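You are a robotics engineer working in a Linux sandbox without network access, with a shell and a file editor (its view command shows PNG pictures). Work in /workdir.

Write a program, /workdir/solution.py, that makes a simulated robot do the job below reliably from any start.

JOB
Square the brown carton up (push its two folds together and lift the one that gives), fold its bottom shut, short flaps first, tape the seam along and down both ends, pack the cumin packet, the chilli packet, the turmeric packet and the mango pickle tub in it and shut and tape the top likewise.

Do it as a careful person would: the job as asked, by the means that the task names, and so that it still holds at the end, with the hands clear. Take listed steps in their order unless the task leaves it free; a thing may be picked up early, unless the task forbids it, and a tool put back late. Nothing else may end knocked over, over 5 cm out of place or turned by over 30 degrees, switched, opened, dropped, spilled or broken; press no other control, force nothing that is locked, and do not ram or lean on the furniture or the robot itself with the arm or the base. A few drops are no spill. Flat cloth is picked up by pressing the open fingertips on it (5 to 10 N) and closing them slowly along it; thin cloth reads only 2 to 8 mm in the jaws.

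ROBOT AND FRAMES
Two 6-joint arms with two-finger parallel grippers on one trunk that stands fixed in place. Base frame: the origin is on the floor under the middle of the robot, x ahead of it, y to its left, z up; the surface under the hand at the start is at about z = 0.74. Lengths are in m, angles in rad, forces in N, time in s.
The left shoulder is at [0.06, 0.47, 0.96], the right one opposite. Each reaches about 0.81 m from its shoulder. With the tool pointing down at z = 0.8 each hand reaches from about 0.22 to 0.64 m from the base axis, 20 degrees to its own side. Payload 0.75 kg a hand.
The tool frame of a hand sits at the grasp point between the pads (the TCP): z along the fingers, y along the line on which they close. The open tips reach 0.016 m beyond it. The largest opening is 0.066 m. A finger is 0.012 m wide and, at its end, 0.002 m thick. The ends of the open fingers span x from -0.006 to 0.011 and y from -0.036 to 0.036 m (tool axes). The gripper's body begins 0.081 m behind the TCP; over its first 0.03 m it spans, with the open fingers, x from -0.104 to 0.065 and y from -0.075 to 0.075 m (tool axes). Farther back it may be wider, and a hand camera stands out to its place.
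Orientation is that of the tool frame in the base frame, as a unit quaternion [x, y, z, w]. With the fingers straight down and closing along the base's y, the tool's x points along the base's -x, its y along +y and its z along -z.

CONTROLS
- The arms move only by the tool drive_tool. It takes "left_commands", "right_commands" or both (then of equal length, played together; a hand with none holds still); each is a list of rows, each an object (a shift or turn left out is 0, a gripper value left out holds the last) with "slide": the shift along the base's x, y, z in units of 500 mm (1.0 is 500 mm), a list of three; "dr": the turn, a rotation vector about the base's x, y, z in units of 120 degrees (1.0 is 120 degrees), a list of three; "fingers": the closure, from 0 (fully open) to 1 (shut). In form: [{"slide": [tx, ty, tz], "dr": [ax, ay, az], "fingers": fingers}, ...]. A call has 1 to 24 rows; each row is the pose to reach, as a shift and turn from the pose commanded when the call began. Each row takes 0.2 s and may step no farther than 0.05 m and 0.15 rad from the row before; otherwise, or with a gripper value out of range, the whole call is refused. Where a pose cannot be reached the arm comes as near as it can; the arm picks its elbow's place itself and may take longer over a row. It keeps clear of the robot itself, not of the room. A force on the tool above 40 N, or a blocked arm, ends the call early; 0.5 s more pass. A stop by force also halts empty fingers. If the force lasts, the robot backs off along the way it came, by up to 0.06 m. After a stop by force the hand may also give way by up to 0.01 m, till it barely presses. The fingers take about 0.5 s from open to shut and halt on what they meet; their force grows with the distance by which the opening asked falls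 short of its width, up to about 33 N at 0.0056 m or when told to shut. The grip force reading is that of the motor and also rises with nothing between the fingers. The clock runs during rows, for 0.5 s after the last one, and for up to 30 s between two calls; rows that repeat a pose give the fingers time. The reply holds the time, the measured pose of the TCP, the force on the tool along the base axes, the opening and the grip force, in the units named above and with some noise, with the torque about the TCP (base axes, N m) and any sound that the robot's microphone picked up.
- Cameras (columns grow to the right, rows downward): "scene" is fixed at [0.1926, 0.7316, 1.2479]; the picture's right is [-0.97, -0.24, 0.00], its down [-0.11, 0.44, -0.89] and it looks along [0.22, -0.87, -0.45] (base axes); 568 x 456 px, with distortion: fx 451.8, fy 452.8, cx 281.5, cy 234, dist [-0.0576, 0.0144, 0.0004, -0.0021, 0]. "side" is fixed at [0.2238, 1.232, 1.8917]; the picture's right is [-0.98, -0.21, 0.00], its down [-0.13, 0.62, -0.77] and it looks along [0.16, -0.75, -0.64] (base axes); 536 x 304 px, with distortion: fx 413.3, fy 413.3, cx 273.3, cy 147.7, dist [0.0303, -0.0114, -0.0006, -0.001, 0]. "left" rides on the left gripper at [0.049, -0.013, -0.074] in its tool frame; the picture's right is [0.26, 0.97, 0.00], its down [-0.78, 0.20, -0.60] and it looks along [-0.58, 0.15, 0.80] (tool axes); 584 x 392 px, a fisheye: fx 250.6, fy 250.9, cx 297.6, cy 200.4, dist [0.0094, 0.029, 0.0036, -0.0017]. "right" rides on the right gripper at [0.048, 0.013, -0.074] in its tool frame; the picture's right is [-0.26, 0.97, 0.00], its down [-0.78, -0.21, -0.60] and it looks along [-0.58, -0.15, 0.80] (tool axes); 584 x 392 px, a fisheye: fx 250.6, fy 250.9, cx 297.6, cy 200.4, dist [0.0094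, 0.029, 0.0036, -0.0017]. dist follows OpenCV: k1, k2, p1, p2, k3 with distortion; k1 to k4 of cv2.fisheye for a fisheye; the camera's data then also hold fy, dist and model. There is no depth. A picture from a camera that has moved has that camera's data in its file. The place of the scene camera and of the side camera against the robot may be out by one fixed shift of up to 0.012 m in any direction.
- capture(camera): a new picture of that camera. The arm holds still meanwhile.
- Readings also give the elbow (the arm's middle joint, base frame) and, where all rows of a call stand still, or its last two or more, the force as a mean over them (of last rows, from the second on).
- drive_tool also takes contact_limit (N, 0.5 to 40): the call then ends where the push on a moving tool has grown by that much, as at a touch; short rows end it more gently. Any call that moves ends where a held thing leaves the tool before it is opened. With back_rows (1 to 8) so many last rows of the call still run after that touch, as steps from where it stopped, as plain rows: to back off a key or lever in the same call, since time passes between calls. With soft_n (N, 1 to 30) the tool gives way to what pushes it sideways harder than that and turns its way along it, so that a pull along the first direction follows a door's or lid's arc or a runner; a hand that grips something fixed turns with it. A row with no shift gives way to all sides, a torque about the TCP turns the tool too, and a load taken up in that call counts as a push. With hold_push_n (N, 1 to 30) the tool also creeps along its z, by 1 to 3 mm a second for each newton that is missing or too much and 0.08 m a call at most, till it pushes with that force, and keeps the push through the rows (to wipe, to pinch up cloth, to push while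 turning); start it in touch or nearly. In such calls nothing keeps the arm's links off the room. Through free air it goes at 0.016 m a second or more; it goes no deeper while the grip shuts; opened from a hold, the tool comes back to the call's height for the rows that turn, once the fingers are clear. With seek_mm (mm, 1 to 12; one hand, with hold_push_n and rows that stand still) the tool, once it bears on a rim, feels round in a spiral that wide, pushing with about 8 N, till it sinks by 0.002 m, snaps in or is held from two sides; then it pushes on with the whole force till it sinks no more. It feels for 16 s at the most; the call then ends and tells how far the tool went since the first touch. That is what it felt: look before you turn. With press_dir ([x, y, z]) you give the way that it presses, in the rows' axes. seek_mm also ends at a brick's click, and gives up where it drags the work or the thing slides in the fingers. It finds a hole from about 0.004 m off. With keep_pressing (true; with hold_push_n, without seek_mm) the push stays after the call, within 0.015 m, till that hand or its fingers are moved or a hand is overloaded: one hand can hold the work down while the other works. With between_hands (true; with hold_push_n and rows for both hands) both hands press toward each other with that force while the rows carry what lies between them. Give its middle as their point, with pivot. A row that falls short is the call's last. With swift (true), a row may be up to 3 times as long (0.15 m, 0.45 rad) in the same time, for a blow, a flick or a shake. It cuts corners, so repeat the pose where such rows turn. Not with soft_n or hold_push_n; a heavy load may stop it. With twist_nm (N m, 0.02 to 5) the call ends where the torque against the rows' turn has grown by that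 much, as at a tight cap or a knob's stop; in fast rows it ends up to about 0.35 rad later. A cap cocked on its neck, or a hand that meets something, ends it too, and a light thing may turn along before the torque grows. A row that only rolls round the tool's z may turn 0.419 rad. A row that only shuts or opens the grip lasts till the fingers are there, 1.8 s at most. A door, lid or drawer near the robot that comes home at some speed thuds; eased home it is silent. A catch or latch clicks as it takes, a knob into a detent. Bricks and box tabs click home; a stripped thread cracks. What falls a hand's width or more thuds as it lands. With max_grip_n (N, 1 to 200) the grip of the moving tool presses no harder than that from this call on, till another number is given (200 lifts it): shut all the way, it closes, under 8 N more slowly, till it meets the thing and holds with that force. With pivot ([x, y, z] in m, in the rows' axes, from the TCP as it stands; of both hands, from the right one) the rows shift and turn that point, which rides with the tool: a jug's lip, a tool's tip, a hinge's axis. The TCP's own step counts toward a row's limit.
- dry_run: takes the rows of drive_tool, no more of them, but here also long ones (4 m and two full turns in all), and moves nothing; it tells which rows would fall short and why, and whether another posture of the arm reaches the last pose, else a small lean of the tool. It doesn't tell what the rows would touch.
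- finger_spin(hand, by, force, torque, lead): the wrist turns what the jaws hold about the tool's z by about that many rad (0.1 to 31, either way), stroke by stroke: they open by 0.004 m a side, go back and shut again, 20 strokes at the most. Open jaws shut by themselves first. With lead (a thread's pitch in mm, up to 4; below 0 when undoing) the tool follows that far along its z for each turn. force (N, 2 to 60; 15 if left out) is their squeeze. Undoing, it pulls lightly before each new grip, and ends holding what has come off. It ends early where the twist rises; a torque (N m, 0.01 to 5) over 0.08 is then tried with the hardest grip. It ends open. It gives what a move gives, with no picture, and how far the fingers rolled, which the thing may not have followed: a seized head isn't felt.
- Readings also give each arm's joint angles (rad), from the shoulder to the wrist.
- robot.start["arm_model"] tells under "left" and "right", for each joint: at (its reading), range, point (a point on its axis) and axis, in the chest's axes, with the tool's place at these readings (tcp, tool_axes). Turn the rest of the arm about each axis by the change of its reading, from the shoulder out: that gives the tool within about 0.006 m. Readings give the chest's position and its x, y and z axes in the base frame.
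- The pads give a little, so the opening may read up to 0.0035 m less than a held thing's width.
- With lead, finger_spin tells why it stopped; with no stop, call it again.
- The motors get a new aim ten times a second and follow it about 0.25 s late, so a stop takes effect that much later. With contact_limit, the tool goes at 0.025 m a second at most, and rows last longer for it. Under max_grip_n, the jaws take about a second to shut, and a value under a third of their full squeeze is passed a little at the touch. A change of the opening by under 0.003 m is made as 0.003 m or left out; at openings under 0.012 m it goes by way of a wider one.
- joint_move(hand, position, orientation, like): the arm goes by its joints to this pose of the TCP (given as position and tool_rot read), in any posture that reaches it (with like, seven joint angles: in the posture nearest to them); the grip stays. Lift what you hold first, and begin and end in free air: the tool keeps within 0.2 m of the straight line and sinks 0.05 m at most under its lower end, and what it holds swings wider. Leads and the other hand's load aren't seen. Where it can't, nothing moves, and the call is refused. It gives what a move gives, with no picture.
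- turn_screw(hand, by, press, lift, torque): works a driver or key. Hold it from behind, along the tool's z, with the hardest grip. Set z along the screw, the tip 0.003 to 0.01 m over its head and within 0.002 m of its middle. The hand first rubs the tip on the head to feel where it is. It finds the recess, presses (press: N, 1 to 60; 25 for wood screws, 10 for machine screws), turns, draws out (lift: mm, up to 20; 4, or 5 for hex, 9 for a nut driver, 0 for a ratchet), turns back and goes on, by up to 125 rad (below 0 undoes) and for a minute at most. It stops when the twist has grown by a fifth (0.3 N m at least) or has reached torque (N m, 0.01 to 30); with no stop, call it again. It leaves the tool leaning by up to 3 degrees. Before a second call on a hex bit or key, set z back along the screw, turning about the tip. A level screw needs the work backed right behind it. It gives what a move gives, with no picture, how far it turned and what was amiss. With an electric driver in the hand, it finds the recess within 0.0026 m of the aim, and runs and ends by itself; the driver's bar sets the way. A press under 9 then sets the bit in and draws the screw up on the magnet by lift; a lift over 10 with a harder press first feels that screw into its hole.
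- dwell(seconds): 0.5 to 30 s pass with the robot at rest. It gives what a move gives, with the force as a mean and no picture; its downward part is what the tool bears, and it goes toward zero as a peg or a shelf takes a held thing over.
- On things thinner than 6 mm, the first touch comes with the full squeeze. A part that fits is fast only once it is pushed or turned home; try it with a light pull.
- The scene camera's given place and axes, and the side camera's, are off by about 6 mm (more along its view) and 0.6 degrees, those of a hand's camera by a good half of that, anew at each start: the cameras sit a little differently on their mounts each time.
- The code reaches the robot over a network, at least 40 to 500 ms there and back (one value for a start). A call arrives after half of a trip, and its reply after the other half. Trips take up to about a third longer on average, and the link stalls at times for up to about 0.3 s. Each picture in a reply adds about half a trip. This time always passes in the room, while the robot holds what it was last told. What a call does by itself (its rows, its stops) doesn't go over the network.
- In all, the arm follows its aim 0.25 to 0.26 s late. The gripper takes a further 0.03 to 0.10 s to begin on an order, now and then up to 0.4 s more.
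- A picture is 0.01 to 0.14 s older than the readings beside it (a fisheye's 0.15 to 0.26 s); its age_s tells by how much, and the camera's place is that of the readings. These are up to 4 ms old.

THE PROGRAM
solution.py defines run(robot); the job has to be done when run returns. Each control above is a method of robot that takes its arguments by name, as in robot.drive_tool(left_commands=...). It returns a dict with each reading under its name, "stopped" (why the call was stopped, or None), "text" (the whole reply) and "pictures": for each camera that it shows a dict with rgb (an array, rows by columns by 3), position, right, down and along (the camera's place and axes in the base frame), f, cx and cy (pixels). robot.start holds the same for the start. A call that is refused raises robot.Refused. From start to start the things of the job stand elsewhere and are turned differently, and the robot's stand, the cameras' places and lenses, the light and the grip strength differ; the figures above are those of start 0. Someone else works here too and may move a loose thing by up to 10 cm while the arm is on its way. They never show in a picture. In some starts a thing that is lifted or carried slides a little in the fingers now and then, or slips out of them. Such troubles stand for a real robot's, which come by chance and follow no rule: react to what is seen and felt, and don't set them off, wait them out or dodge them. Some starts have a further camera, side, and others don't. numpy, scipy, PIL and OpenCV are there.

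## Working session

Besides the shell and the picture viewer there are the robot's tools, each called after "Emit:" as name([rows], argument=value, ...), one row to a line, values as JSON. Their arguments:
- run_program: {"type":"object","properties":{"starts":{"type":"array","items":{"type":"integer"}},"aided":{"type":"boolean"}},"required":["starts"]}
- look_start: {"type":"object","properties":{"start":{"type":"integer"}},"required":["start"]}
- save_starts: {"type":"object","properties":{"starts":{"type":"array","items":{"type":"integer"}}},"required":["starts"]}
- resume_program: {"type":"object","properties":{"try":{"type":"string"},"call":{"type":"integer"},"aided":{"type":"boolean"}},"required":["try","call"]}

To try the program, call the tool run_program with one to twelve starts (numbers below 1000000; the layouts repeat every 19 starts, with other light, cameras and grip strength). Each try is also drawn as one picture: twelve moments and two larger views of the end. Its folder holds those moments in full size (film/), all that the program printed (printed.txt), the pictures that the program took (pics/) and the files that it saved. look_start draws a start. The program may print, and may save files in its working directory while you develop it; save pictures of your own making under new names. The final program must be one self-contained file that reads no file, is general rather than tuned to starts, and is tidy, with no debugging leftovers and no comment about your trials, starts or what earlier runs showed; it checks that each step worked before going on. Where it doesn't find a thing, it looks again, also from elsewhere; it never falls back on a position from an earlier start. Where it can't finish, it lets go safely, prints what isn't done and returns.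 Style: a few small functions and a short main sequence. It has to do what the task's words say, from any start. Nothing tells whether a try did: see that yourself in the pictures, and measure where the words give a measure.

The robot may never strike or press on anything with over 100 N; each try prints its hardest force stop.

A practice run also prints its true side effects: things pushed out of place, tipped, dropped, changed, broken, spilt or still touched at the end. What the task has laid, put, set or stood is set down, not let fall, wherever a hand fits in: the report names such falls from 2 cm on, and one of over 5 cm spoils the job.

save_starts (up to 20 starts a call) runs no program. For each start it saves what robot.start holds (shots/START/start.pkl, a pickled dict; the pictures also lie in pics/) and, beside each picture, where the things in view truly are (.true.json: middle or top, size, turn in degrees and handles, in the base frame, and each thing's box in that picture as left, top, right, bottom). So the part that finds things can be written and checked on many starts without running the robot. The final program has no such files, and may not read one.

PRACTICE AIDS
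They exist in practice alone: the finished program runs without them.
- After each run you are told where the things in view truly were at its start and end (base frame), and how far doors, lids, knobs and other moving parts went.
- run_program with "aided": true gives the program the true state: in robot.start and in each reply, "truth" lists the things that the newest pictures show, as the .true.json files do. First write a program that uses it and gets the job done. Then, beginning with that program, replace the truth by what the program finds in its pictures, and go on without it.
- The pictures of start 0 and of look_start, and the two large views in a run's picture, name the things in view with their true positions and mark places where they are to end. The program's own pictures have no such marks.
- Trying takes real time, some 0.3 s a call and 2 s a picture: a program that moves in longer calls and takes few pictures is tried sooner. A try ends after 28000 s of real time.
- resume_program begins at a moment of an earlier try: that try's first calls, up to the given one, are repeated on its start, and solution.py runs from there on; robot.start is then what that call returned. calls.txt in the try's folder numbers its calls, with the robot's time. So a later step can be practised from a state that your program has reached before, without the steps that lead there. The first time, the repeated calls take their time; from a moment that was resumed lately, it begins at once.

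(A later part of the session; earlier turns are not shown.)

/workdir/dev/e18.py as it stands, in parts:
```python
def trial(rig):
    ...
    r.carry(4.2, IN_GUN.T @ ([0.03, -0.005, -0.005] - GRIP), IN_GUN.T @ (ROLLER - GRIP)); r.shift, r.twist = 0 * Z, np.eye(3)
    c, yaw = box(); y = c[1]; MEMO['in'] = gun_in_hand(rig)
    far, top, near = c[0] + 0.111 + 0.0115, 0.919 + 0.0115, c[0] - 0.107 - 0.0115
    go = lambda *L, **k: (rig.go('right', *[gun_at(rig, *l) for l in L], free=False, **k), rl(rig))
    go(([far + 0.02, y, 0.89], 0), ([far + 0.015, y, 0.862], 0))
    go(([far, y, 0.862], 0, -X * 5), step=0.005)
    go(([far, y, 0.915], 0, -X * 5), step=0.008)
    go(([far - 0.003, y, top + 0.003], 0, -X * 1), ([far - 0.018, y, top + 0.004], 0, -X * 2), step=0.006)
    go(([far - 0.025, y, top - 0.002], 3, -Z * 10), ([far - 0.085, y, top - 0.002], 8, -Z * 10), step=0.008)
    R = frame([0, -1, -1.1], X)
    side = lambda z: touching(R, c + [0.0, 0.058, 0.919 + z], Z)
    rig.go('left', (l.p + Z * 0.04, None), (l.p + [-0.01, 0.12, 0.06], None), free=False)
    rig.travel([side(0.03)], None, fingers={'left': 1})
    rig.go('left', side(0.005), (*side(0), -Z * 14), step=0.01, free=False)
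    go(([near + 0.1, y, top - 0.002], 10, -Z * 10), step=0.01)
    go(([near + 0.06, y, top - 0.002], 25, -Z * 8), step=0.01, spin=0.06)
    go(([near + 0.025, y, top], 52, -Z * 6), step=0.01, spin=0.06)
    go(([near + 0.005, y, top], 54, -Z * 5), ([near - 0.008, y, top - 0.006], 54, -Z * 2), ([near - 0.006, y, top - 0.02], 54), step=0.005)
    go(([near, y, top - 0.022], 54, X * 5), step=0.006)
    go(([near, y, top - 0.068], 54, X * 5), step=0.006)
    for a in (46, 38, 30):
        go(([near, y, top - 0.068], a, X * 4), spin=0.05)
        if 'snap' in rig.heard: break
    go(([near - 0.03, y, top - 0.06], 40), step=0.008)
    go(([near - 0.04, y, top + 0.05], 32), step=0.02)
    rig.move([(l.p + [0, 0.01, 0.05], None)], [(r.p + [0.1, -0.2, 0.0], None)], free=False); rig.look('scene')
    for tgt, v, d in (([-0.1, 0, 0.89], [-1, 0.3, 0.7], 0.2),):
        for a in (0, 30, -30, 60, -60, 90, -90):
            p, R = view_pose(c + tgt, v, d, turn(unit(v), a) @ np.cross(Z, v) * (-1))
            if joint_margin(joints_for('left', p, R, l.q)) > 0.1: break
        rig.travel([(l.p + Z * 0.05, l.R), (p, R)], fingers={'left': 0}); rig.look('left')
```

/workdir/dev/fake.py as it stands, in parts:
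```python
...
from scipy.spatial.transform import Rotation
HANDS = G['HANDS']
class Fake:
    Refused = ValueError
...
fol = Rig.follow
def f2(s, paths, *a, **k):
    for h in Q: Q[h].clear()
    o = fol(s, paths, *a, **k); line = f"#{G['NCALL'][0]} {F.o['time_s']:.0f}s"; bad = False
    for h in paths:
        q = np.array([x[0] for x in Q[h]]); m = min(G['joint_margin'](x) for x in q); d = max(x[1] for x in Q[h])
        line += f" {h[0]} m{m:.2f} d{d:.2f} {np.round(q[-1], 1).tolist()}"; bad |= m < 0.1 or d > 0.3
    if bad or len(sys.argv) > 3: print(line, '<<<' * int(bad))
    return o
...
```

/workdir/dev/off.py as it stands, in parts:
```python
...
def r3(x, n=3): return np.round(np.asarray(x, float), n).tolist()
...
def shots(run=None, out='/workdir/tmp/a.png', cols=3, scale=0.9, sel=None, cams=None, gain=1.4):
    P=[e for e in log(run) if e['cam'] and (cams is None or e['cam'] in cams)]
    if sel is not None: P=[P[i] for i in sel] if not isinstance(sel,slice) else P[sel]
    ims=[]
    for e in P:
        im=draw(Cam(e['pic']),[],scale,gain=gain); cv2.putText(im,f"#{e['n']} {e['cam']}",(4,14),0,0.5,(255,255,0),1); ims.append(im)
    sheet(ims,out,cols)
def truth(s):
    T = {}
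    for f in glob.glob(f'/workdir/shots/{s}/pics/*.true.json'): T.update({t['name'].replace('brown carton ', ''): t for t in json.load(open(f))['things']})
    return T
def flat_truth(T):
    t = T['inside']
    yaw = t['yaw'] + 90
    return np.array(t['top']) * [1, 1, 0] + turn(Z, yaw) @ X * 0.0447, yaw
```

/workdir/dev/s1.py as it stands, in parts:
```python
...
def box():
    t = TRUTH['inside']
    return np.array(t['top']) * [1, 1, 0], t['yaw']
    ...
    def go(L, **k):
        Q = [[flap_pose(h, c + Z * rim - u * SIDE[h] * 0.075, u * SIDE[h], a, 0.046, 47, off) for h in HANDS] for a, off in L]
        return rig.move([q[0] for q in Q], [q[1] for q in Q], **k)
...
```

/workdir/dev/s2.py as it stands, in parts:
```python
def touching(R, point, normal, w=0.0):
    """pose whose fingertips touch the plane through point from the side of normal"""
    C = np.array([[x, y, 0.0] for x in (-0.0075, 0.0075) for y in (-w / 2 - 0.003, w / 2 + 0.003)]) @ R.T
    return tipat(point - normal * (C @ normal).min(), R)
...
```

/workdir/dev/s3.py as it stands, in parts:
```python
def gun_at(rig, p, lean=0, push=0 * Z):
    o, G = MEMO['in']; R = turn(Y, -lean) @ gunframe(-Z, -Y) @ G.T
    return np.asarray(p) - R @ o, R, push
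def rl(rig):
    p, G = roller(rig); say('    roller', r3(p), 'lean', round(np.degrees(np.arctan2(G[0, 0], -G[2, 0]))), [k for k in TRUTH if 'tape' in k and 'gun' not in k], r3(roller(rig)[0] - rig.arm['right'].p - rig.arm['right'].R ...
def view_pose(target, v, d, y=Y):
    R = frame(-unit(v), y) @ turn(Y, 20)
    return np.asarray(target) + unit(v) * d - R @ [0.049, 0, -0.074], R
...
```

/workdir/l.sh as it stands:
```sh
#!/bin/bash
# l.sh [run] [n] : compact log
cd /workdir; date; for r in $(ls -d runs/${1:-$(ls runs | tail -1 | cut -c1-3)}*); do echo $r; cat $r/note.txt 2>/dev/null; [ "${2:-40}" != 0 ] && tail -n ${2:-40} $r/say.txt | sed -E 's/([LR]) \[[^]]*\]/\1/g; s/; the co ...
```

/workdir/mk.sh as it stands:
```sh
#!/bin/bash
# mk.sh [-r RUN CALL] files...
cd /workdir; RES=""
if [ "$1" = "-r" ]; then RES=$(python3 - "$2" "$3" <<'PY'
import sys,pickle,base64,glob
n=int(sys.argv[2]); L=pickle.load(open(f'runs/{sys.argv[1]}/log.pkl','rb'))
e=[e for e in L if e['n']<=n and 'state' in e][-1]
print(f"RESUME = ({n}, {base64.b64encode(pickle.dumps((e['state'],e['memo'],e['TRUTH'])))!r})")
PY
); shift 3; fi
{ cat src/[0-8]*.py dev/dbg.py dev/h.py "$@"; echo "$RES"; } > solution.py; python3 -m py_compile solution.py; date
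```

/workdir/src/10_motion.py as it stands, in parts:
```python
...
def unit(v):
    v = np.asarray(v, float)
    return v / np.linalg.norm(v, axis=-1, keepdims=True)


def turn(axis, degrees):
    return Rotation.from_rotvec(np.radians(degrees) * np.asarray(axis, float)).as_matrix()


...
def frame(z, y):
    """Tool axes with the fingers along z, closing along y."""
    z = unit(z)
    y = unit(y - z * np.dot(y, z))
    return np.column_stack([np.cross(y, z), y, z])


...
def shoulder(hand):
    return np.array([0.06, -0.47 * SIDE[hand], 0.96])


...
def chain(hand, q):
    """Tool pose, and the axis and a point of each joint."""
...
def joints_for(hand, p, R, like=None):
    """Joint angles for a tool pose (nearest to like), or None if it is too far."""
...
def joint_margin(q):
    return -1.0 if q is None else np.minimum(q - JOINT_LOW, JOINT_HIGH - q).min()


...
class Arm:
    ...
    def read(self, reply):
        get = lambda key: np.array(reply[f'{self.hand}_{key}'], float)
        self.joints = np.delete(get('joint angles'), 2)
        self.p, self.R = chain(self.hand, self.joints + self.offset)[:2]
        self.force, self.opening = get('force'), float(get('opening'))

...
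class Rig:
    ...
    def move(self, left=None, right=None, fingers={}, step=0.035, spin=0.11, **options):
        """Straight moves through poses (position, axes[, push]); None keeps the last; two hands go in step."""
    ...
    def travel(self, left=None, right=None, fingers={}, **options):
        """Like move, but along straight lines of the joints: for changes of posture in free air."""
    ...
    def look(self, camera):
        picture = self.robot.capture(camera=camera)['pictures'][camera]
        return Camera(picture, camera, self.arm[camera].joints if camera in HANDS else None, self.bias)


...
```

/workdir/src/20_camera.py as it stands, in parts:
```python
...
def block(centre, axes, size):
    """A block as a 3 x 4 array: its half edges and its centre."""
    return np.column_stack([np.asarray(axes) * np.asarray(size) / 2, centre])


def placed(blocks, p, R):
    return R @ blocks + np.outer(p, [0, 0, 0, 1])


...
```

View /workdir/tmp/a.png

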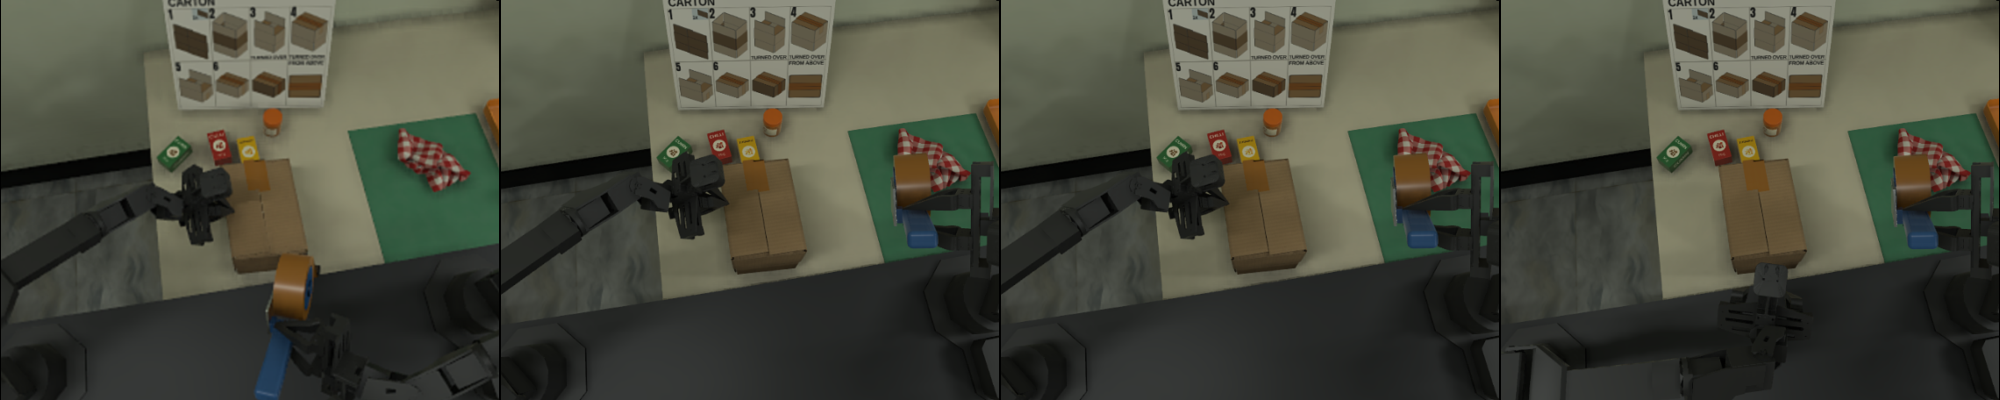

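```bash
cd /workdir && cat > dev/geo.py <<'E'
def aabb(x, y, z): return block([np.mean(x), np.mean(y), np.mean(z)], np.eye(3), [abs(np.diff(v)[0]) for v in (x, y, z)])
def hand_blocks(w):
    B = {'body': aabb((-0.032, 0.032), (-0.075, 0.075), (-0.081, -0.11)), 'motor': aabb((-0.035, 0.035), (-0.03, 0.03), (-0.11, -0.22)),
         'd405': aabb((-0.104, -0.06), (-0.021, 0.021), (-0.096, -0.135)), 'bracket': aabb((-0.065, -0.03), (-0.012, 0.012), (-0.115, -0.135)),
         'fish': aabb((0.04, 0.065), (-0.025, 0.025), (-0.07, -0.1))}
    for s in (-1, 1):
        for k, (z0, z1) in enumerate(((0.016, 0.004), (0.004, -0.012), (-0.012, -0.035), (-0.035, -0.081))):
            d = 0.016 - (z0 + z1) / 2
            B[f'f{k}{"+-"[s < 0]}'] = aabb((-0.006 - d * 0.25, 0.011 + d * 0.15), (s * w / 2, s * (w / 2 + 0.002 + min(d * 0.5, 0.04))), (z0, z1))
    return B
GUNB = {'handle': aabb((-0.153, -0.035), (-0.028, -0.006), (-0.018, 0.018)), 'roll': aabb((-0.012, 0.084), (-0.04, 0.056), (-0.025, 0.027)),
        'plate': aabb((-0.04, 0.13), (-0.06, -0.02), (-0.029, -0.025)), 'roller': aabb((0.131, 0.151), (-0.061, -0.041), (-0.025, 0.025))}
_S = np.array([p + (1,) for p in product(np.linspace(-1, 1, 5), repeat=3) if max(map(abs, p)) == 1])
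def bdist(A, B):
    best = (9, '', '')
    for P, Q in ((A, B), (B, A)):
        pts = np.array([_S @ b.T for b in P.values()])
        for kb, b in Q.items():
            h = np.linalg.norm(b[:, :3], axis=0); d = np.abs((pts - b[:, 3]) @ (b[:, :3] / h)) - h
            d = (np.linalg.norm(np.maximum(d, 0), axis=-1) + np.minimum(d.max(-1), 0)).min(1); i = d.argmin()
            if d[i] < best[0]: best = (d[i], list(P)[i], kb) if P is A else (d[i], kb, list(P)[i])
    return best
def put(B, p, R): return {k: placed(b[None], p, R)[0] for k, b in B.items()}
def arm_blocks(hand, q, w):
    p, R, ax, pt = chain(hand, q); B = put(hand_blocks(w), p, R)
    for k, (a, b) in {'fore': (pt[2], pt[3]), 'upper': (pt[1], pt[2])}.items(): B[k] = block((a + b) / 2, frame(b - a, ax[1]), (0.06, 0.07, np.linalg.norm(b - a) + 0.04))
    return B
ROOM = {'platform': aabb((-0.3, 0.18), (-0.8, 0.8), (0.5, 0.833)), 'table': aabb((0.21, 0.9), (-0.9, 0.5), (0.6, 0.74))}
E
python3 - <<'E'
s=open('/workdir/dev/fake.py').read()
s=s.replace("HANDS = G['HANDS']\n","HANDS = G['HANDS']; exec(open('/workdir/dev/geo.py').read(), G); W = {h: 0.066 for h in HANDS}; G['OBST'] = {}\n")
s=s.replace("    o = fol(s, paths, *a, **k); line","""    q0 = {h: s.arm[h].q for h in HANDS}
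    for h, f in (a[0] if a else k.get('fingers', {})).items(): W[h] = 0.066 * (1 - f)
    o = fol(s, paths, *a, **k); line""")
s=s.replace("    if bad or len(sys.argv)","""    worst = {}
    for i in range(max(len(v) for v in Q.values())):
        B = {}
        for h in HANDS:
            q = Q[h][i][0] if Q[h] else q0[h]; B[h] = G['arm_blocks'](h, q, W[h])
            if h == 'right' and s.arm[h].weight > 3:
                p, R = G['chain'](h, q)[:2]; Rg = R @ G['IN_GUN'].T; B[h].update(G['put'](G['GUNB'], p - Rg @ G['GRIP'], Rg))
        cand = {'LR': G['bdist'](B['left'], B['right'])}
        for h in paths:
            own = {k: v for k, v in B[h].items() if k != 'upper'}
            cand[h[0]] = G['bdist']({k: v for k, v in own.items() if k[:2] != 'f0'}, G['ROOM'])
            if G['OBST']: cand[h[0] + 'o'] = G['bdist']({k: v for k, v in own.items() if k[:2] not in ('f0', 'f1') and k != 'roller'}, G['OBST'])
        for kk, v in cand.items(): worst[kk] = min(worst.get(kk, v), v)
    for kk, v in worst.items():
        if v[0] < (0.03 if kk == 'LR' else 0.012): line += f" [{kk} {v[0]*1000:.0f} {v[1]}/{v[2]}]"; bad = True
    if bad or len(sys.argv)""")
open('/workdir/dev/fake.py','w').write(s)
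E
python3 dev/fake.py 036_start4 94 v
```

```text
#95 180s r m0.61 d0.14 [0.6, 0.6, 1.0, 0.8, 1.1, -1.2] 
#96 182s r m0.66 d0.03 [0.6, 0.5, 1.1, 0.8, 1.1, -1.2] 
#97 184s r m0.69 d0.03 [0.6, 0.5, 0.9, 0.8, 1.2, -1.1] 
#98 186s r m0.63 d0.03 [0.6, 0.5, 0.9, 0.8, 1.2, -1.1] 
#99 189s r m0.77 d0.05 [0.8, 0.1, 1.5, 0.7, 0.9, -1.2] [LR 29 d405/f3+] <<<
#100 192s l m0.56 d0.20 [1.4, 0.2, 1.6, -0.5, 1.2, 1.5] [LR 19 d405/f3+] <<<
#101 196s l m0.65 d0.13 [0.9, 0.3, 1.7, -2.4, -0.7, 2.0] [LR -23 f0+/roll] <<<
#102 198s l m0.62 d0.03 [0.9, 0.3, 1.8, -2.4, -0.6, 1.9] [LR 23 d405/plate] <<<
#103 200s r m1.10 d0.03 [0.9, -0.0, 1.7, 0.6, 0.8, -1.1] [LR 23 d405/plate] <<<
#104 203s r m1.18 d0.10 [1.2, -0.2, 1.9, 0.1, 0.5, -0.6] [LR 24 d405/plate] <<<
#105 206s r m0.94 d0.18 [1.8, -0.2, 2.2, -1.4, 0.7, 0.7] [LR 28 d405/roll] <<<
#106 209s r m0.92 d0.02 [1.9, -0.1, 2.2, -1.5, 0.8, 0.9] 
#107 210s r m0.91 d0.01 [1.9, -0.1, 2.2, -1.5, 0.8, 0.9] 
#108 212s r m0.83 d0.03 [1.9, -0.0, 2.3, -1.7, 0.8, 1.1] 
#109 214s r m0.84 d0.06 [1.8, -0.1, 2.2, -1.6, 0.6, 1.0] 
#110 215s r m0.86 d0.09 [1.6, -0.2, 2.2, -1.4, 0.5, 0.9] 
#111 216s r m0.90 d0.18 [1.5, -0.2, 2.2, -1.0, 0.3, 0.5] 
#112 218s r m0.91 d0.09 [1.8, -0.1, 2.2, -1.4, 0.6, 0.9] 
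#113 221s r m0.95 d0.12 [1.7, -0.3, 1.9, -0.7, 0.7, 0.2] 
#114 223s l m0.57 d0.02 [0.9, 0.2, 1.7, -2.5, -0.7, 2.0] r m0.87 d0.30 [1.0, -0.9, 2.2, 0.2, 0.8, -1.0] <<<
#116 227s l m0.48 d0.13 [1.6, 0.4, 1.5, -0.7, 1.2, 1.6] 
end 227.10000000000005
```

```bash
cd /workdir && python3 - <<'E'
s=open('dev/e18.py').read()
a=s.index("    R = frame([0, -1, -1.1], X)"); b=s.index("    go(([near + 0.1,")
s=s[:a]+"""    R = turn(X, -40) @ turn(Y, -10) @ frame(-Z, Y)
    side = lambda z: touching(R, c + [0.0, 0.06, 0.919 + z], Z)
    rig.go('left', (l.p + Z * 0.02, None), free=False)
    rig.go('left', (l.p + [0, 0.08, 0.02], None), side(0.03), fingers=1)
    rig.go('left', side(0.005), (*side(0), -Z * 14), step=0.01, free=False)
"""+s[b:]
s=s.replace("([far - 0.025, y, top - 0.002], 3, -Z * 10), ([far - 0.085, y, top - 0.002], 8, -Z * 10)","([far - 0.025, y, top - 0.002], 2, -Z * 10), ([far - 0.075, y, top - 0.002], 3, -Z * 10)")
s=s.replace("""    go(([near + 0.1,""","""    go(([near + 0.11,""")
s=s.replace("rig.travel([(l.p + Z * 0.05, l.R), (p, R)], fingers={'left': 0})","rig.travel([(l.p + Z * 0.05, l.R), (p, R)], fingers={'left': 0})")
open('dev/e18.py','w').write(s)
E
./mk.sh -r 036_start4 94 dev/h2.py dev/s1.py dev/s2.py dev/s3.py dev/e18.py; python3 dev/fake.py 036_start4 94
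```

```text
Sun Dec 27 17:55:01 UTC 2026
#114 220s l m0.98 d0.02 [0.9, 0.2, 1.8, 0.4, 0.6, 0.6] r m0.87 d0.30 [1.0, -0.9, 2.2, 0.2, 0.8, -1.0] <<<
end 222.70000000000002
```

Emit:
resume_program(try="036_start4", call=94, aided=true)

```text
start 4: the program ran to its end; ended at 221 s after 22 calls; force stops 0; side effects: parcel gun is still touched; picture: runs/039_start4/film.png
truly, at the start (base frame, m): brown carton middle [0.324, 0.039, 0.742], turned -80.0 degrees; cumin packet middle [0.566, 0.149, 0.758], turned -139.0 degrees; brown carton inside top [0.28, 0.032, 0.818], turned -80.0 degrees; chilli packet middle [0.566, 0.027, 0.758], turned -84.0 degrees; turmeric packet middle [0.535, -0.048, 0.758], turned -87.0 degrees; mango pickle tub middle [0.61, -0.126, 0.774], turned 177.0 degrees; brown carton back wall middle [0.349, -0.108, 0.751], turned to 178.0 degrees (shut 90.0, open 0.0); brown carton back bottom flap middle [0.261, -0.123, 0.751], turned to 0.0 degrees (shut 90.0, open 0.0); brown carton back top flap middle [0.437, -0.093, 0.751], turned to 0.0 degrees (shut 90.0, open 0.0); brown carton front bottom flap middle [0.236, 0.024, 0.742], turned to 0.0 degrees (shut 90.0, open 0.0); brown carton left wall middle [0.319, 0.069, 0.748], turned to 2.0 degrees (shut 90.0, open 0.0); brown carton left bottom flap middle [0.235, 0.055, 0.748], turned to 0.0 degrees (shut 90.0, open 0.0); brown carton front top flap middle [0.411, 0.054, 0.742], turned to 0.0 degrees (shut 90.0, open 0.0); blue tape gun middle [0.453, -0.262, 0.769], turned -3.0 degrees; brown carton left top flap middle [0.402, 0.083, 0.748], turned to 0.0 degrees (shut 90.0, open 0.0)
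truly, at the end (base frame, m): brown carton middle [0.32, -0.118, 0.866], turned -1.0 degrees; cumin packet middle [0.566, 0.149, 0.758], turned -139.0 degrees; brown carton inside top [0.321, -0.041, 0.911], turned -1.0 degrees; chilli packet middle [0.566, 0.027, 0.758], turned -84.0 degrees; turmeric packet middle [0.535, -0.048, 0.758], turned -87.0 degrees; mango pickle tub middle [0.61, -0.126, 0.774], turned 177.0 degrees; blue tape gun middle [0.227, -0.241, 1.127], turned 0.0 degrees; brown carton left bottom flap middle [0.256, -0.041, 0.913], turned to 90.0 degrees (shut 90.0, open 0.0); brown carton left wall middle [0.218, -0.039, 0.866], turned to 87.4 degrees (shut 90.0, open 0.0); brown carton back bottom flap middle [0.329, -0.002, 0.917], turned to 90.3 degrees (shut 90.0, open 0.0); brown carton front bottom flap middle [0.321, -0.08, 0.917], turned to 90.2 degrees (shut 90.0, open 0.0); brown carton left top flap middle [0.218, -0.039, 0.782], turned to 0.0 degrees (shut 90.0, open 0.0); brown carton back wall middle [0.329, 0.036, 0.866], turned to 92.6 degrees (shut 90.0, open 0.0); brown carton right bottom flap middle [0.393, -0.041, 0.913], turned to 90.0 degrees (shut 90.0, open 0.0); brown carton back top flap middle [0.329, 0.035, 0.778], turned to 1.0 degrees (shut 90.0, open 0.0); brown carton front top flap middle [0.32, -0.117, 0.778], turned to 1.4 degrees (shut 90.0, open 0.0)
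truly, parts that move: brown carton back wall turns from 90 (shut) to 0 (open) degrees: 178 at the start, 92.6 to 178 on the way, 92.6 at the end; brown carton back bottom flap turns from 90 (shut) to 0 (open) degrees: 0 at the start, 0 to 90.3 on the way, 90.3 at the end; brown carton back top flap turns from 90 (shut) to 0 (open) degrees: 0 at the start, -1 to 1 on the way, 1 at the end; brown carton front bottom flap turns from 90 (shut) to 0 (open) degrees: 0 at the start, 0 to 90.3 on the way, 90.2 at the end; brown carton left wall turns from 90 (shut) to 0 (open) degrees: 2 at the start, 2 to 87.4 on the way, 87.4 at the end; brown carton left bottom flap turns from 90 (shut) to 0 (open) degrees: 0 at the start, 0 to 90 on the way, 90 at the end; brown carton front top flap turns from 90 (shut) to 0 (open) degrees: 0 at the start, 0 to 1.4 on the way, 1.4 at the end; brown carton left top flap turns from 90 (shut) to 0 (open) degrees: 0 at the start, 0 to 0 on the way, 0 at the end
```

```bash
cd /workdir && ./l.sh 039 70; rm -f tmp/a.png; python3 -c "exec(open('dev/off.py').read()); shots(scale=1.1,cols=3)"
```

```text
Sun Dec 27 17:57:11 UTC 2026
runs/039_start4
#95 180s R e[1,0,-4] 1d F[20,11,-1] o22 C [0.322, -0.121, 0.866] 0 90   
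    roller [0.46, -0.045, 0.858] lean 0 [] [-0.002, 0.0, 0.001]
#96 182s R e[-2,1,-4] 1d F[22,11,-1] o22 C [0.322, -0.121, 0.866] 0 90   
    roller [0.447, -0.042, 0.856] lean 1 [] [0.004, 0.003, -0.002]
#97 184s R e[-4,3,-2] 1d F[-14,-12,-12] o22 C [0.322, -0.121, 0.866] 0 90    rip
    roller [0.447, -0.042, 0.911] lean 2 [] [0.005, 0.001, -0.002]
#98 186s R e[-6,6,-2] 1d F[19,13,4] o22 C [0.322, -0.121, 0.866] 0 90   
    roller [0.421, -0.036, 0.931] lean 0 [] [0.001, 0.003, -0.002]
#99 189s R e[4,-3,2] 1d F[9,6,10] o22 C [0.322, -0.121, 0.866] 0 90    rip, rip
    roller [0.374, -0.042, 0.93] lean 3 [] [-0.003, 0.004, 0.0]
#100 190s L e[-1,-1,-14] 1d F[-1,9,-2] o66 C [0.322, -0.121, 0.866] 0 90    rip
#101 193s L e[2,1,-10] 1d F[0,-2,4] o0 C [0.322, -0.121, 0.866] 0 90   
#102 195s L e[-2,-1,-3] 1d F[-1,1,19] o0 C [0.322, -0.122, 0.866] 0 90   
#103 197s R e[3,-1,1] 1d F[8,5,8] o22 C [0.322, -0.123, 0.866] 0 90    rip
    roller [0.318, -0.042, 0.93] lean 10 [] [-0.001, 0.002, 0.001]
#104 200s R e[3,-2,0] 0d F[6,7,6] o22 C [0.322, -0.123, 0.866] 0 90    rip, rip
    roller [0.265, -0.04, 0.931] lean 24 [] [-0.003, 0.005, 0.002]
#105 203s R e[2,-0,-5] 1d F[1,1,4] o22 C [0.322, -0.123, 0.866] 0 90    rip, rip
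    roller [0.233, -0.043, 0.929] lean 53 [] [0.001, 0.004, 0.004]
#106 206s R e[1,-0,-2] 1d F[-2,1,1] o22 C [0.322, -0.123, 0.866] 0 90   
    roller [0.195, -0.04, 0.906] lean 52 [] [-0.002, 0.006, -0.001]
#107 207s R e[7,-1,-5] 1d F[-6,8,-2] o22 C [0.322, -0.123, 0.866] 0 90   
    roller [0.205, -0.045, 0.899] lean 52 [] [-0.006, 0.004, -0.003]
#108 209s R e[8,-2,-3] 1d F[-4,1,2] o22 C [0.322, -0.123, 0.866] 0 90   
    roller [0.207, -0.045, 0.855] lean 52 [] [-0.006, 0.004, -0.004]
#109 211s R e[8,-2,-3] 1d F[-2,1,-11] o22 C [0.323, -0.123, 0.866] 0 90   
    roller [0.207, -0.044, 0.857] lean 44 [] [-0.005, 0.005, -0.003]
#110 212s R e[4,-2,0] 1d F[-4,0,-10] o22 C [0.323, -0.123, 0.866] 0 90    snap
    roller [0.204, -0.041, 0.86] lean 36 [] [-0.006, 0.005, -0.003]
#111 214s R e[0,-1,-3] 1d F[1,-8,-6] o22 C [0.323, -0.123, 0.866] 0 90   
    roller [0.166, -0.042, 0.863] lean 37 [] [-0.008, 0.004, -0.005]
#112 216s R e[-2,-1,-1] 0d F[-0,1,-11] o22 C [0.323, -0.123, 0.866] 0 90   
    roller [0.152, -0.04, 0.977] lean 29 [] [-0.01, 0.006, -0.002]
#113 218s L e[-0,-2,1] 1d F[1,-1,-6] o0 R e[0,-1,-1] 0d F[2,4,2] o22 C [0.32, -0.118, 0.866] -1 90   
#115 221s L e[-3,-1,1] 1d F[1,10,-0] o66 C [0.32, -0.118, 0.866] -1 90   
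```

View /workdir/tmp/a.png

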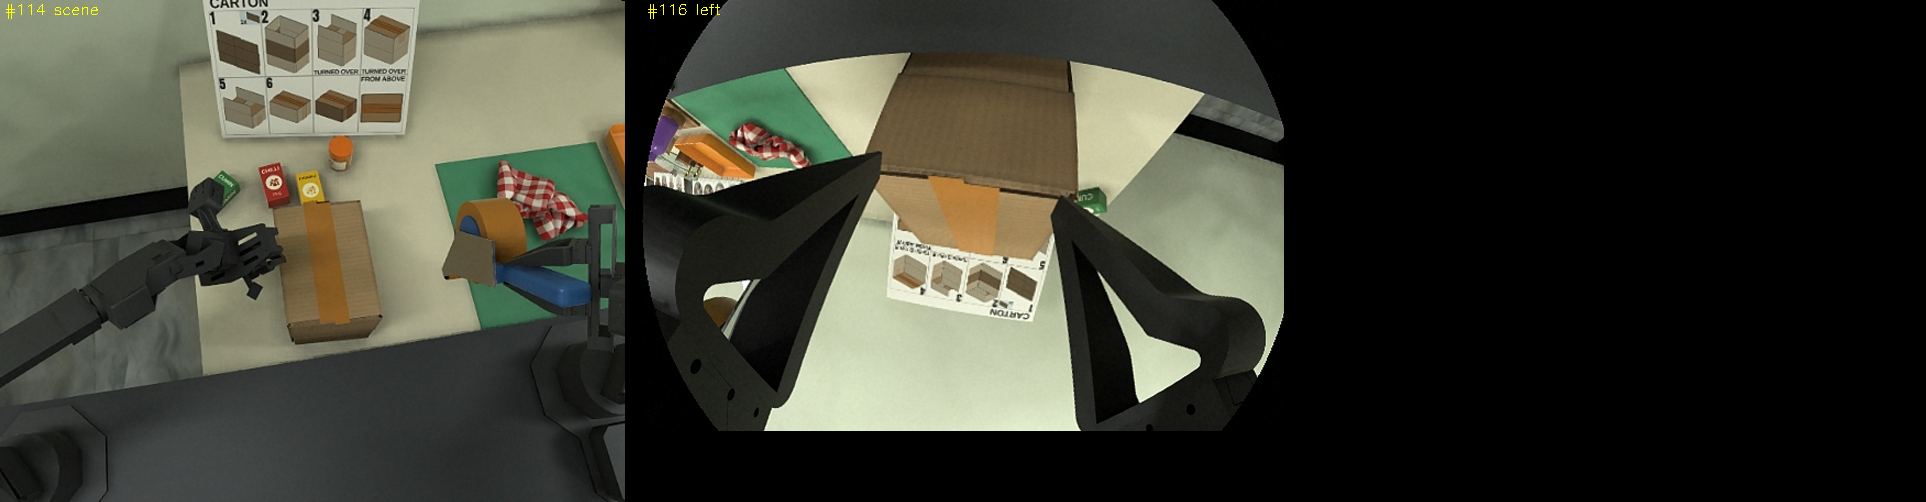

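```bash
cd /workdir && cat >> dev/s3.py <<'E'
def inspect_near(rig, c):
    l, r = rig.arm['left'], rig.arm['right']
    rig.move([(l.p + [0, 0.01, 0.05], None)], [(r.p + [0.1, -0.2, 0.0], None)], free=False)
    v = [-1, 0.3, 0.7]
    for a in (0, 30, -30, 60, -60, 90, -90):
        p, R = view_pose(c + [-0.1, 0, 0.89], v, 0.2, turn(unit(v), a) @ np.cross(Z, v) * (-1))
        if joint_margin(joints_for('left', p, R, l.q)) > 0.1: break
    rig.travel([(l.p + Z * 0.05, l.R), (p, R)], fingers={'left': 0}); rig.look('left')
E
cat > dev/e19.py <<'E'
def trial(rig):
    c, yaw = box(); y = -0.044
    far, top, near = c[0] + 0.111 + 0.0115, 0.919 + 0.0115, 0.323 - 0.107 - 0.0115
    go = lambda *L, **k: (rig.go('right', *[gun_at(rig, *l) for l in L], free=False, **k), rl(rig))
    A = 54
    go(([near + 0.005, y, top], A, -Z * 5), ([near - 0.008, y, top - 0.006], A, -Z * 2), ([near - 0.006, y, top - 0.018], A), step=0.005)
    go(([near, y, top - 0.018], A, X * 9), step=0.006)
    go(([near, y, top - 0.03], A, X * 9), step=0.006)
    go(([near, y, top - 0.04], A, X * 9), step=0.006)
    A = 64
    go(([near, y, top - 0.04], A, X * 5), step=0.006)
    go(([near, y, top - 0.055], A, X * 5), step=0.006)
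    go(([near, y, top - 0.07], A, X * 9), step=0.006)
    for a in (46, 38, 30):
        go(([near, y, top - 0.068], a, X * 4), spin=0.05)
        if 'snap' in rig.heard: break
    go(([near - 0.03, y, top - 0.06], 40), ([near - 0.04, y, top + 0.05], 32), step=0.02)
    inspect_near(rig, c)
E
./mk.sh -r 039_start4 105 dev/h2.py dev/s1.py dev/s2.py dev/s3.py dev/e19.py; python3 dev/fake.py 039_start4 105
```

```text
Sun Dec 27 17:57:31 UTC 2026
end 226.40000000000003
```

Emit:
resume_program(try="039_start4", call=105, aided=true)

```text
start 4: the program ran to its end; ended at 227 s after 14 calls; force stops 0; side effects: parcel gun is still touched; picture: runs/040_start4/film.png
truly, at the start (base frame, m): brown carton middle [0.324, 0.039, 0.742], turned -80.0 degrees; cumin packet middle [0.566, 0.149, 0.758], turned -139.0 degrees; brown carton inside top [0.28, 0.032, 0.818], turned -80.0 degrees; chilli packet middle [0.566, 0.027, 0.758], turned -84.0 degrees; turmeric packet middle [0.535, -0.048, 0.758], turned -87.0 degrees; mango pickle tub middle [0.61, -0.126, 0.774], turned 177.0 degrees; brown carton back wall middle [0.349, -0.108, 0.751], turned to 178.0 degrees (shut 90.0, open 0.0); brown carton back bottom flap middle [0.261, -0.123, 0.751], turned to 0.0 degrees (shut 90.0, open 0.0); brown carton back top flap middle [0.437, -0.093, 0.751], turned to 0.0 degrees (shut 90.0, open 0.0); brown carton front bottom flap middle [0.236, 0.024, 0.742], turned to 0.0 degrees (shut 90.0, open 0.0); brown carton left wall middle [0.319, 0.069, 0.748], turned to 2.0 degrees (shut 90.0, open 0.0); brown carton left bottom flap middle [0.235, 0.055, 0.748], turned to 0.0 degrees (shut 90.0, open 0.0); brown carton front top flap middle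 [0.411, 0.054, 0.742], turned to 0.0 degrees (shut 90.0, open 0.0); blue tape gun middle [0.453, -0.262, 0.769], turned -3.0 degrees; brown carton left top flap middle [0.402, 0.083, 0.748], turned to 0.0 degrees (shut 90.0, open 0.0)
truly, at the end (base frame, m): brown carton middle [0.321, -0.117, 0.866], turned -1.0 degrees; cumin packet middle [0.566, 0.149, 0.758], turned -139.0 degrees; brown carton inside top [0.322, -0.04, 0.911], turned -1.0 degrees; chilli packet middle [0.566, 0.027, 0.758], turned -84.0 degrees; turmeric packet middle [0.535, -0.048, 0.758], turned -87.0 degrees; mango pickle tub middle [0.61, -0.126, 0.774], turned 177.0 degrees; blue tape gun middle [0.226, -0.239, 1.128], turned 1.0 degrees; brown carton left wall middle [0.218, -0.039, 0.866], turned to 87.4 degrees (shut 90.0, open 0.0); brown carton left bottom flap middle [0.256, -0.041, 0.913], turned to 90.0 degrees (shut 90.0, open 0.0); brown carton front bottom flap middle [0.321, -0.079, 0.917], turned to 90.2 degrees (shut 90.0, open 0.0); brown carton back bottom flap middle [0.329, -0.002, 0.917], turned to 90.3 degrees (shut 90.0, open 0.0); brown carton left top flap middle [0.218, -0.039, 0.782], turned to 0.0 degrees (shut 90.0, open 0.0); brown carton back wall middle [0.329, 0.036, 0.866], turned to 92.6 degrees (shut 90.0, open 0.0); brown carton right bottom flap middle [0.394, -0.04, 0.913], turned to 90.0 degrees (shut 90.0, open 0.0); brown carton back top flap middle [0.329, 0.036, 0.778], turned to 1.2 degrees (shut 90.0, open 0.0); brown carton front top flap middle [0.321, -0.116, 0.778], turned to 1.2 degrees (shut 90.0, open 0.0)
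truly, parts that move: brown carton back wall turns from 90 (shut) to 0 (open) degrees: 178 at the start, 92.6 to 178 on the way, 92.6 at the end; brown carton back bottom flap turns from 90 (shut) to 0 (open) degrees: 0 at the start, 0 to 90.3 on the way, 90.3 at the end; brown carton back top flap turns from 90 (shut) to 0 (open) degrees: 0 at the start, -1 to 1.2 on the way, 1.2 at the end; brown carton front bottom flap turns from 90 (shut) to 0 (open) degrees: 0 at the start, 0 to 90.3 on the way, 90.2 at the end; brown carton left wall turns from 90 (shut) to 0 (open) degrees: 2 at the start, 2 to 87.4 on the way, 87.4 at the end; brown carton left bottom flap turns from 90 (shut) to 0 (open) degrees: 0 at the start, 0 to 90 on the way, 90 at the end; brown carton front top flap turns from 90 (shut) to 0 (open) degrees: 0 at the start, 0 to 1.2 on the way, 1.2 at the end; brown carton left top flap turns from 90 (shut) to 0 (open) degrees: 0 at the start, 0 to 0 on the way, 0 at the end
```

```bash
cd /workdir && ./l.sh 040 70; rm -f tmp/a.png; python3 -c "exec(open('dev/off.py').read()); shots(scale=1.1,cols=1)"
```

```text
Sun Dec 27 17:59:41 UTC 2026
runs/040_start4
#106 206s R e[0,-0,-3] 1d F[-1,-0,1] o22 C [0.322, -0.123, 0.866] 0 90   
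    roller [0.196, -0.04, 0.908] lean 53 [] [-0.001, 0.005, 0.0]
#107 207s R e[13,-3,-1] 2d F[-9,11,-3] o22 C [0.323, -0.123, 0.866] 0 90    rip
    roller [0.205, -0.046, 0.904] lean 49 [] [-0.013, 0.005, -0.008]
#108 208s R e[14,-1,-3] 2d F[-6,-0,2] o22 C [0.323, -0.123, 0.866] 0 90   
    roller [0.206, -0.045, 0.89] lean 49 [] [-0.012, 0.006, -0.008]
#109 209s R e[14,-2,-3] 2d F[-7,0,2] o22 C [0.323, -0.123, 0.866] 0 90   
    roller [0.206, -0.047, 0.88] lean 49 [] [-0.012, 0.004, -0.008]
#110 211s R e[13,-2,-4] 2d F[-1,2,0] o22 C [0.323, -0.123, 0.866] 0 90    rip
    roller [0.206, -0.047, 0.876] lean 59 [] [-0.011, 0.005, -0.01]
#111 212s R e[13,-2,-4] 2d F[-0,2,1] o22 C [0.323, -0.123, 0.866] 0 90   
    roller [0.205, -0.047, 0.861] lean 59 [] [-0.012, 0.006, -0.011]
#112 214s R e[13,-1,-4] 2d F[-5,0,2] o22 C [0.323, -0.123, 0.866] 0 90   
    roller [0.206, -0.046, 0.847] lean 59 [] [-0.011, 0.005, -0.01]
#113 216s R e[13,-3,-2] 2d F[-1,2,-12] o22 C [0.323, -0.123, 0.866] 0 90   
    roller [0.206, -0.046, 0.855] lean 42 [] [-0.013, 0.005, -0.007]
#114 217s R e[8,-2,0] 1d F[-2,1,-10] o22 C [0.323, -0.123, 0.866] 0 90   
    roller [0.2, -0.042, 0.859] lean 34 [] [-0.013, 0.006, -0.005]
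#115 218s R e[2,0,3] 1d F[-4,3,-8] o22 C [0.323, -0.123, 0.866] 0 90   
    roller [0.196, -0.039, 0.863] lean 27 [] [-0.013, 0.003, -0.003]
#116 221s R e[-0,-2,-1] 0d F[-1,2,-10] o22 C [0.323, -0.123, 0.866] 0 90    snap
    roller [0.151, -0.038, 0.977] lean 28 [] [-0.012, 0.008, -0.002]
#117 223s L e[-3,-2,1] 1d F[-0,-1,-6] o0 R e[-1,1,1] 1d F[3,4,1] o22 C [0.321, -0.117, 0.866] -1 90   
#118 226s L e[-3,-3,-1] 1d F[-0,10,-0] o66 C [0.321, -0.117, 0.866] -1 90   
```

View /workdir/tmp/a.png

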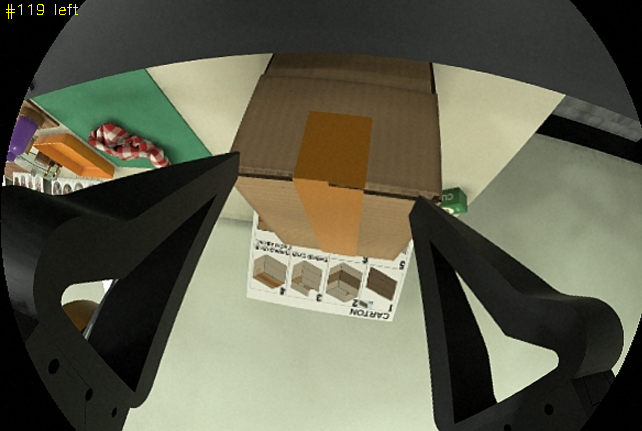

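```bash
cd /workdir && cat > tmp/x.py <<'E'
exec(open('/workdir/dev/off.py').read())
for s in range(19):
    T = truth(s); g = T.get('blue tape gun', {}); line = f"{s:2d} gun {r3(g.get('centre', [0,0])[:2], 2)} C{r3(flat_truth(T)[0][:2],2)} "
    for k in ('cumin packet', 'chilli packet', 'turmeric packet', 'mango pickle tub'):
        if k not in T: line += ' | ?'; continue
        t = T[k]; p = np.array(t['centre']); h = 'left' if p[1] > 0 else 'right'; d = (p - shoulder(h))[:2]
        rel = (t['yaw'] + 90 - np.degrees(np.arctan2(d[1], d[0])) + 90) % 180 - 90
        line += f" | {p[0]:.2f},{p[1]:5.2f} r{np.linalg.norm(d):.2f}" + (f" {rel:3.0f}" if 'tub' not in k else '')
    print(line)
E
python3 tmp/x.py
```

```text
 0 gun [0.43, -0.27] C[0.34, 0.06]  | 0.51, 0.16 r0.54  45 | 0.58, 0.05 r0.67  50 | 0.56,-0.06 r0.65 -38 | 0.59,-0.14 r0.63
 1 gun [0.42, -0.27] C[0.38, 0.07]  | 0.58, 0.12 r0.63  37 | 0.58, 0.04 r0.68  41 | 0.58,-0.05 r0.67 -42 | 0.58,-0.14 r0.61
 2 gun [0.42, -0.22] C[0.38, 0.12]  | 0.58, 0.19 r0.60 -28 | 0.58, 0.09 r0.65  37 | 0.57, 0.00 r0.69 -37 | 0.56,-0.10 r0.63
 3 gun [0.42, -0.26] C[0.39, 0.06]  | 0.61, 0.12 r0.65  58 | 0.61, 0.04 r0.70  38 | 0.61,-0.04 r0.70 -32 | 0.64,-0.13 r0.67
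 4 gun [0.45, -0.26] C[0.32, 0.04]  | 0.57, 0.15 r0.60 -17 | 0.57, 0.03 r0.67  47 | 0.54,-0.05 r0.64 -39 | 0.61,-0.13 r0.65
 5 gun [0.42, -0.27] C[0.35, 0.08]  | 0.60, 0.14 r0.63  62 | 0.58, 0.06 r0.67  46 | 0.59,-0.03 r0.69 -65 | 0.60,-0.15 r0.63
 6 gun [0.46, -0.17] C[0.38, 0.17]  | 0.66, 0.21 r0.65  26 | 0.62, 0.14 r0.65  24 | 0.59, 0.01 r0.70 -42 | 0.58, 0.29 r0.55
 7 gun [0.0, 0.0] C[0.38, 0.17]  | 0.66, 0.27 r0.63 -78 | 0.57, 0.19 r0.58   4 | 0.64, 0.07 r0.70  52 | 0.63,-0.11 r0.68
 8 gun [0.0, 0.0] C[0.38, 0.02]  | 0.58, 0.07 r0.66  40 | 0.58,-0.01 r0.70 -40 | 0.58,-0.10 r0.64 -38 | 0.65,-0.18 r0.66
 9 gun [0.41, -0.26] C[0.36, 0.09]  | 0.65, 0.13 r0.68  15 | 0.53, 0.05 r0.63 -59 | 0.63,-0.06 r0.70 -51 | 0.65,-0.15 r0.67
10 gun [0.41, -0.26] C[0.33, 0.04]  | 0.52, 0.13 r0.57 -13 | 0.58, 0.02 r0.68  39 | 0.60,-0.07 r0.67 -27 | 0.62,-0.20 r0.62
11 gun [0.42, -0.27] C[0.38, 0.07]  | 0.63, 0.13 r0.66 -44 | 0.58, 0.04 r0.68  41 | 0.56,-0.05 r0.66  37 | 0.63,-0.16 r0.65
12 gun [0.42, -0.27] C[0.4, 0.07]  | 0.63, 0.13 r0.67  68 | 0.58, 0.04 r0.68  41 | 0.62,-0.05 r0.70 -69 | 0.59,-0.15 r0.62
13 gun [0.0, 0.0] C[0.38, 0.12]  | 0.61, 0.20 r0.61 -66 | 0.58, 0.09 r0.65  37 | 0.55,-0.01 r0.68  57 | 0.59,-0.10 r0.64
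14 gun [0.0, 0.0] C[0.4, 0.07]  | 0.62, 0.15 r0.65  62 | 0.62, 0.05 r0.70  48 | 0.61,-0.04 r0.69 -28 | 0.62,-0.12 r0.66
15 gun [0.42, -0.27] C[0.38, 0.07]  | 0.56, 0.14 r0.60 -58 | 0.58, 0.04 r0.68  41 | 0.61,-0.05 r0.69 -38 | 0.64,-0.19 r0.64
16 gun [0.43, -0.26] C[0.39, 0.09]  | 0.64, 0.12 r0.68  19 | 0.58, 0.04 r0.68  41 | 0.61,-0.04 r0.70 -30 | 0.65,-0.18 r0.66
17 gun [0.0, 0.0] C[0.38, 0.07]  | 0.61, 0.12 r0.65 -69 | 0.58, 0.04 r0.68  41 | 0.58,-0.05 r0.67 -42 | 0.64,-0.13 r0.67
18 gun [0.42, -0.32] C[0.38, 0.02]  | 0.58, 0.11 r0.63 -76 | 0.58,-0.01 r0.70 -40 | 0.56,-0.17 r0.58  67 | 0.63,-0.18 r0.64
```

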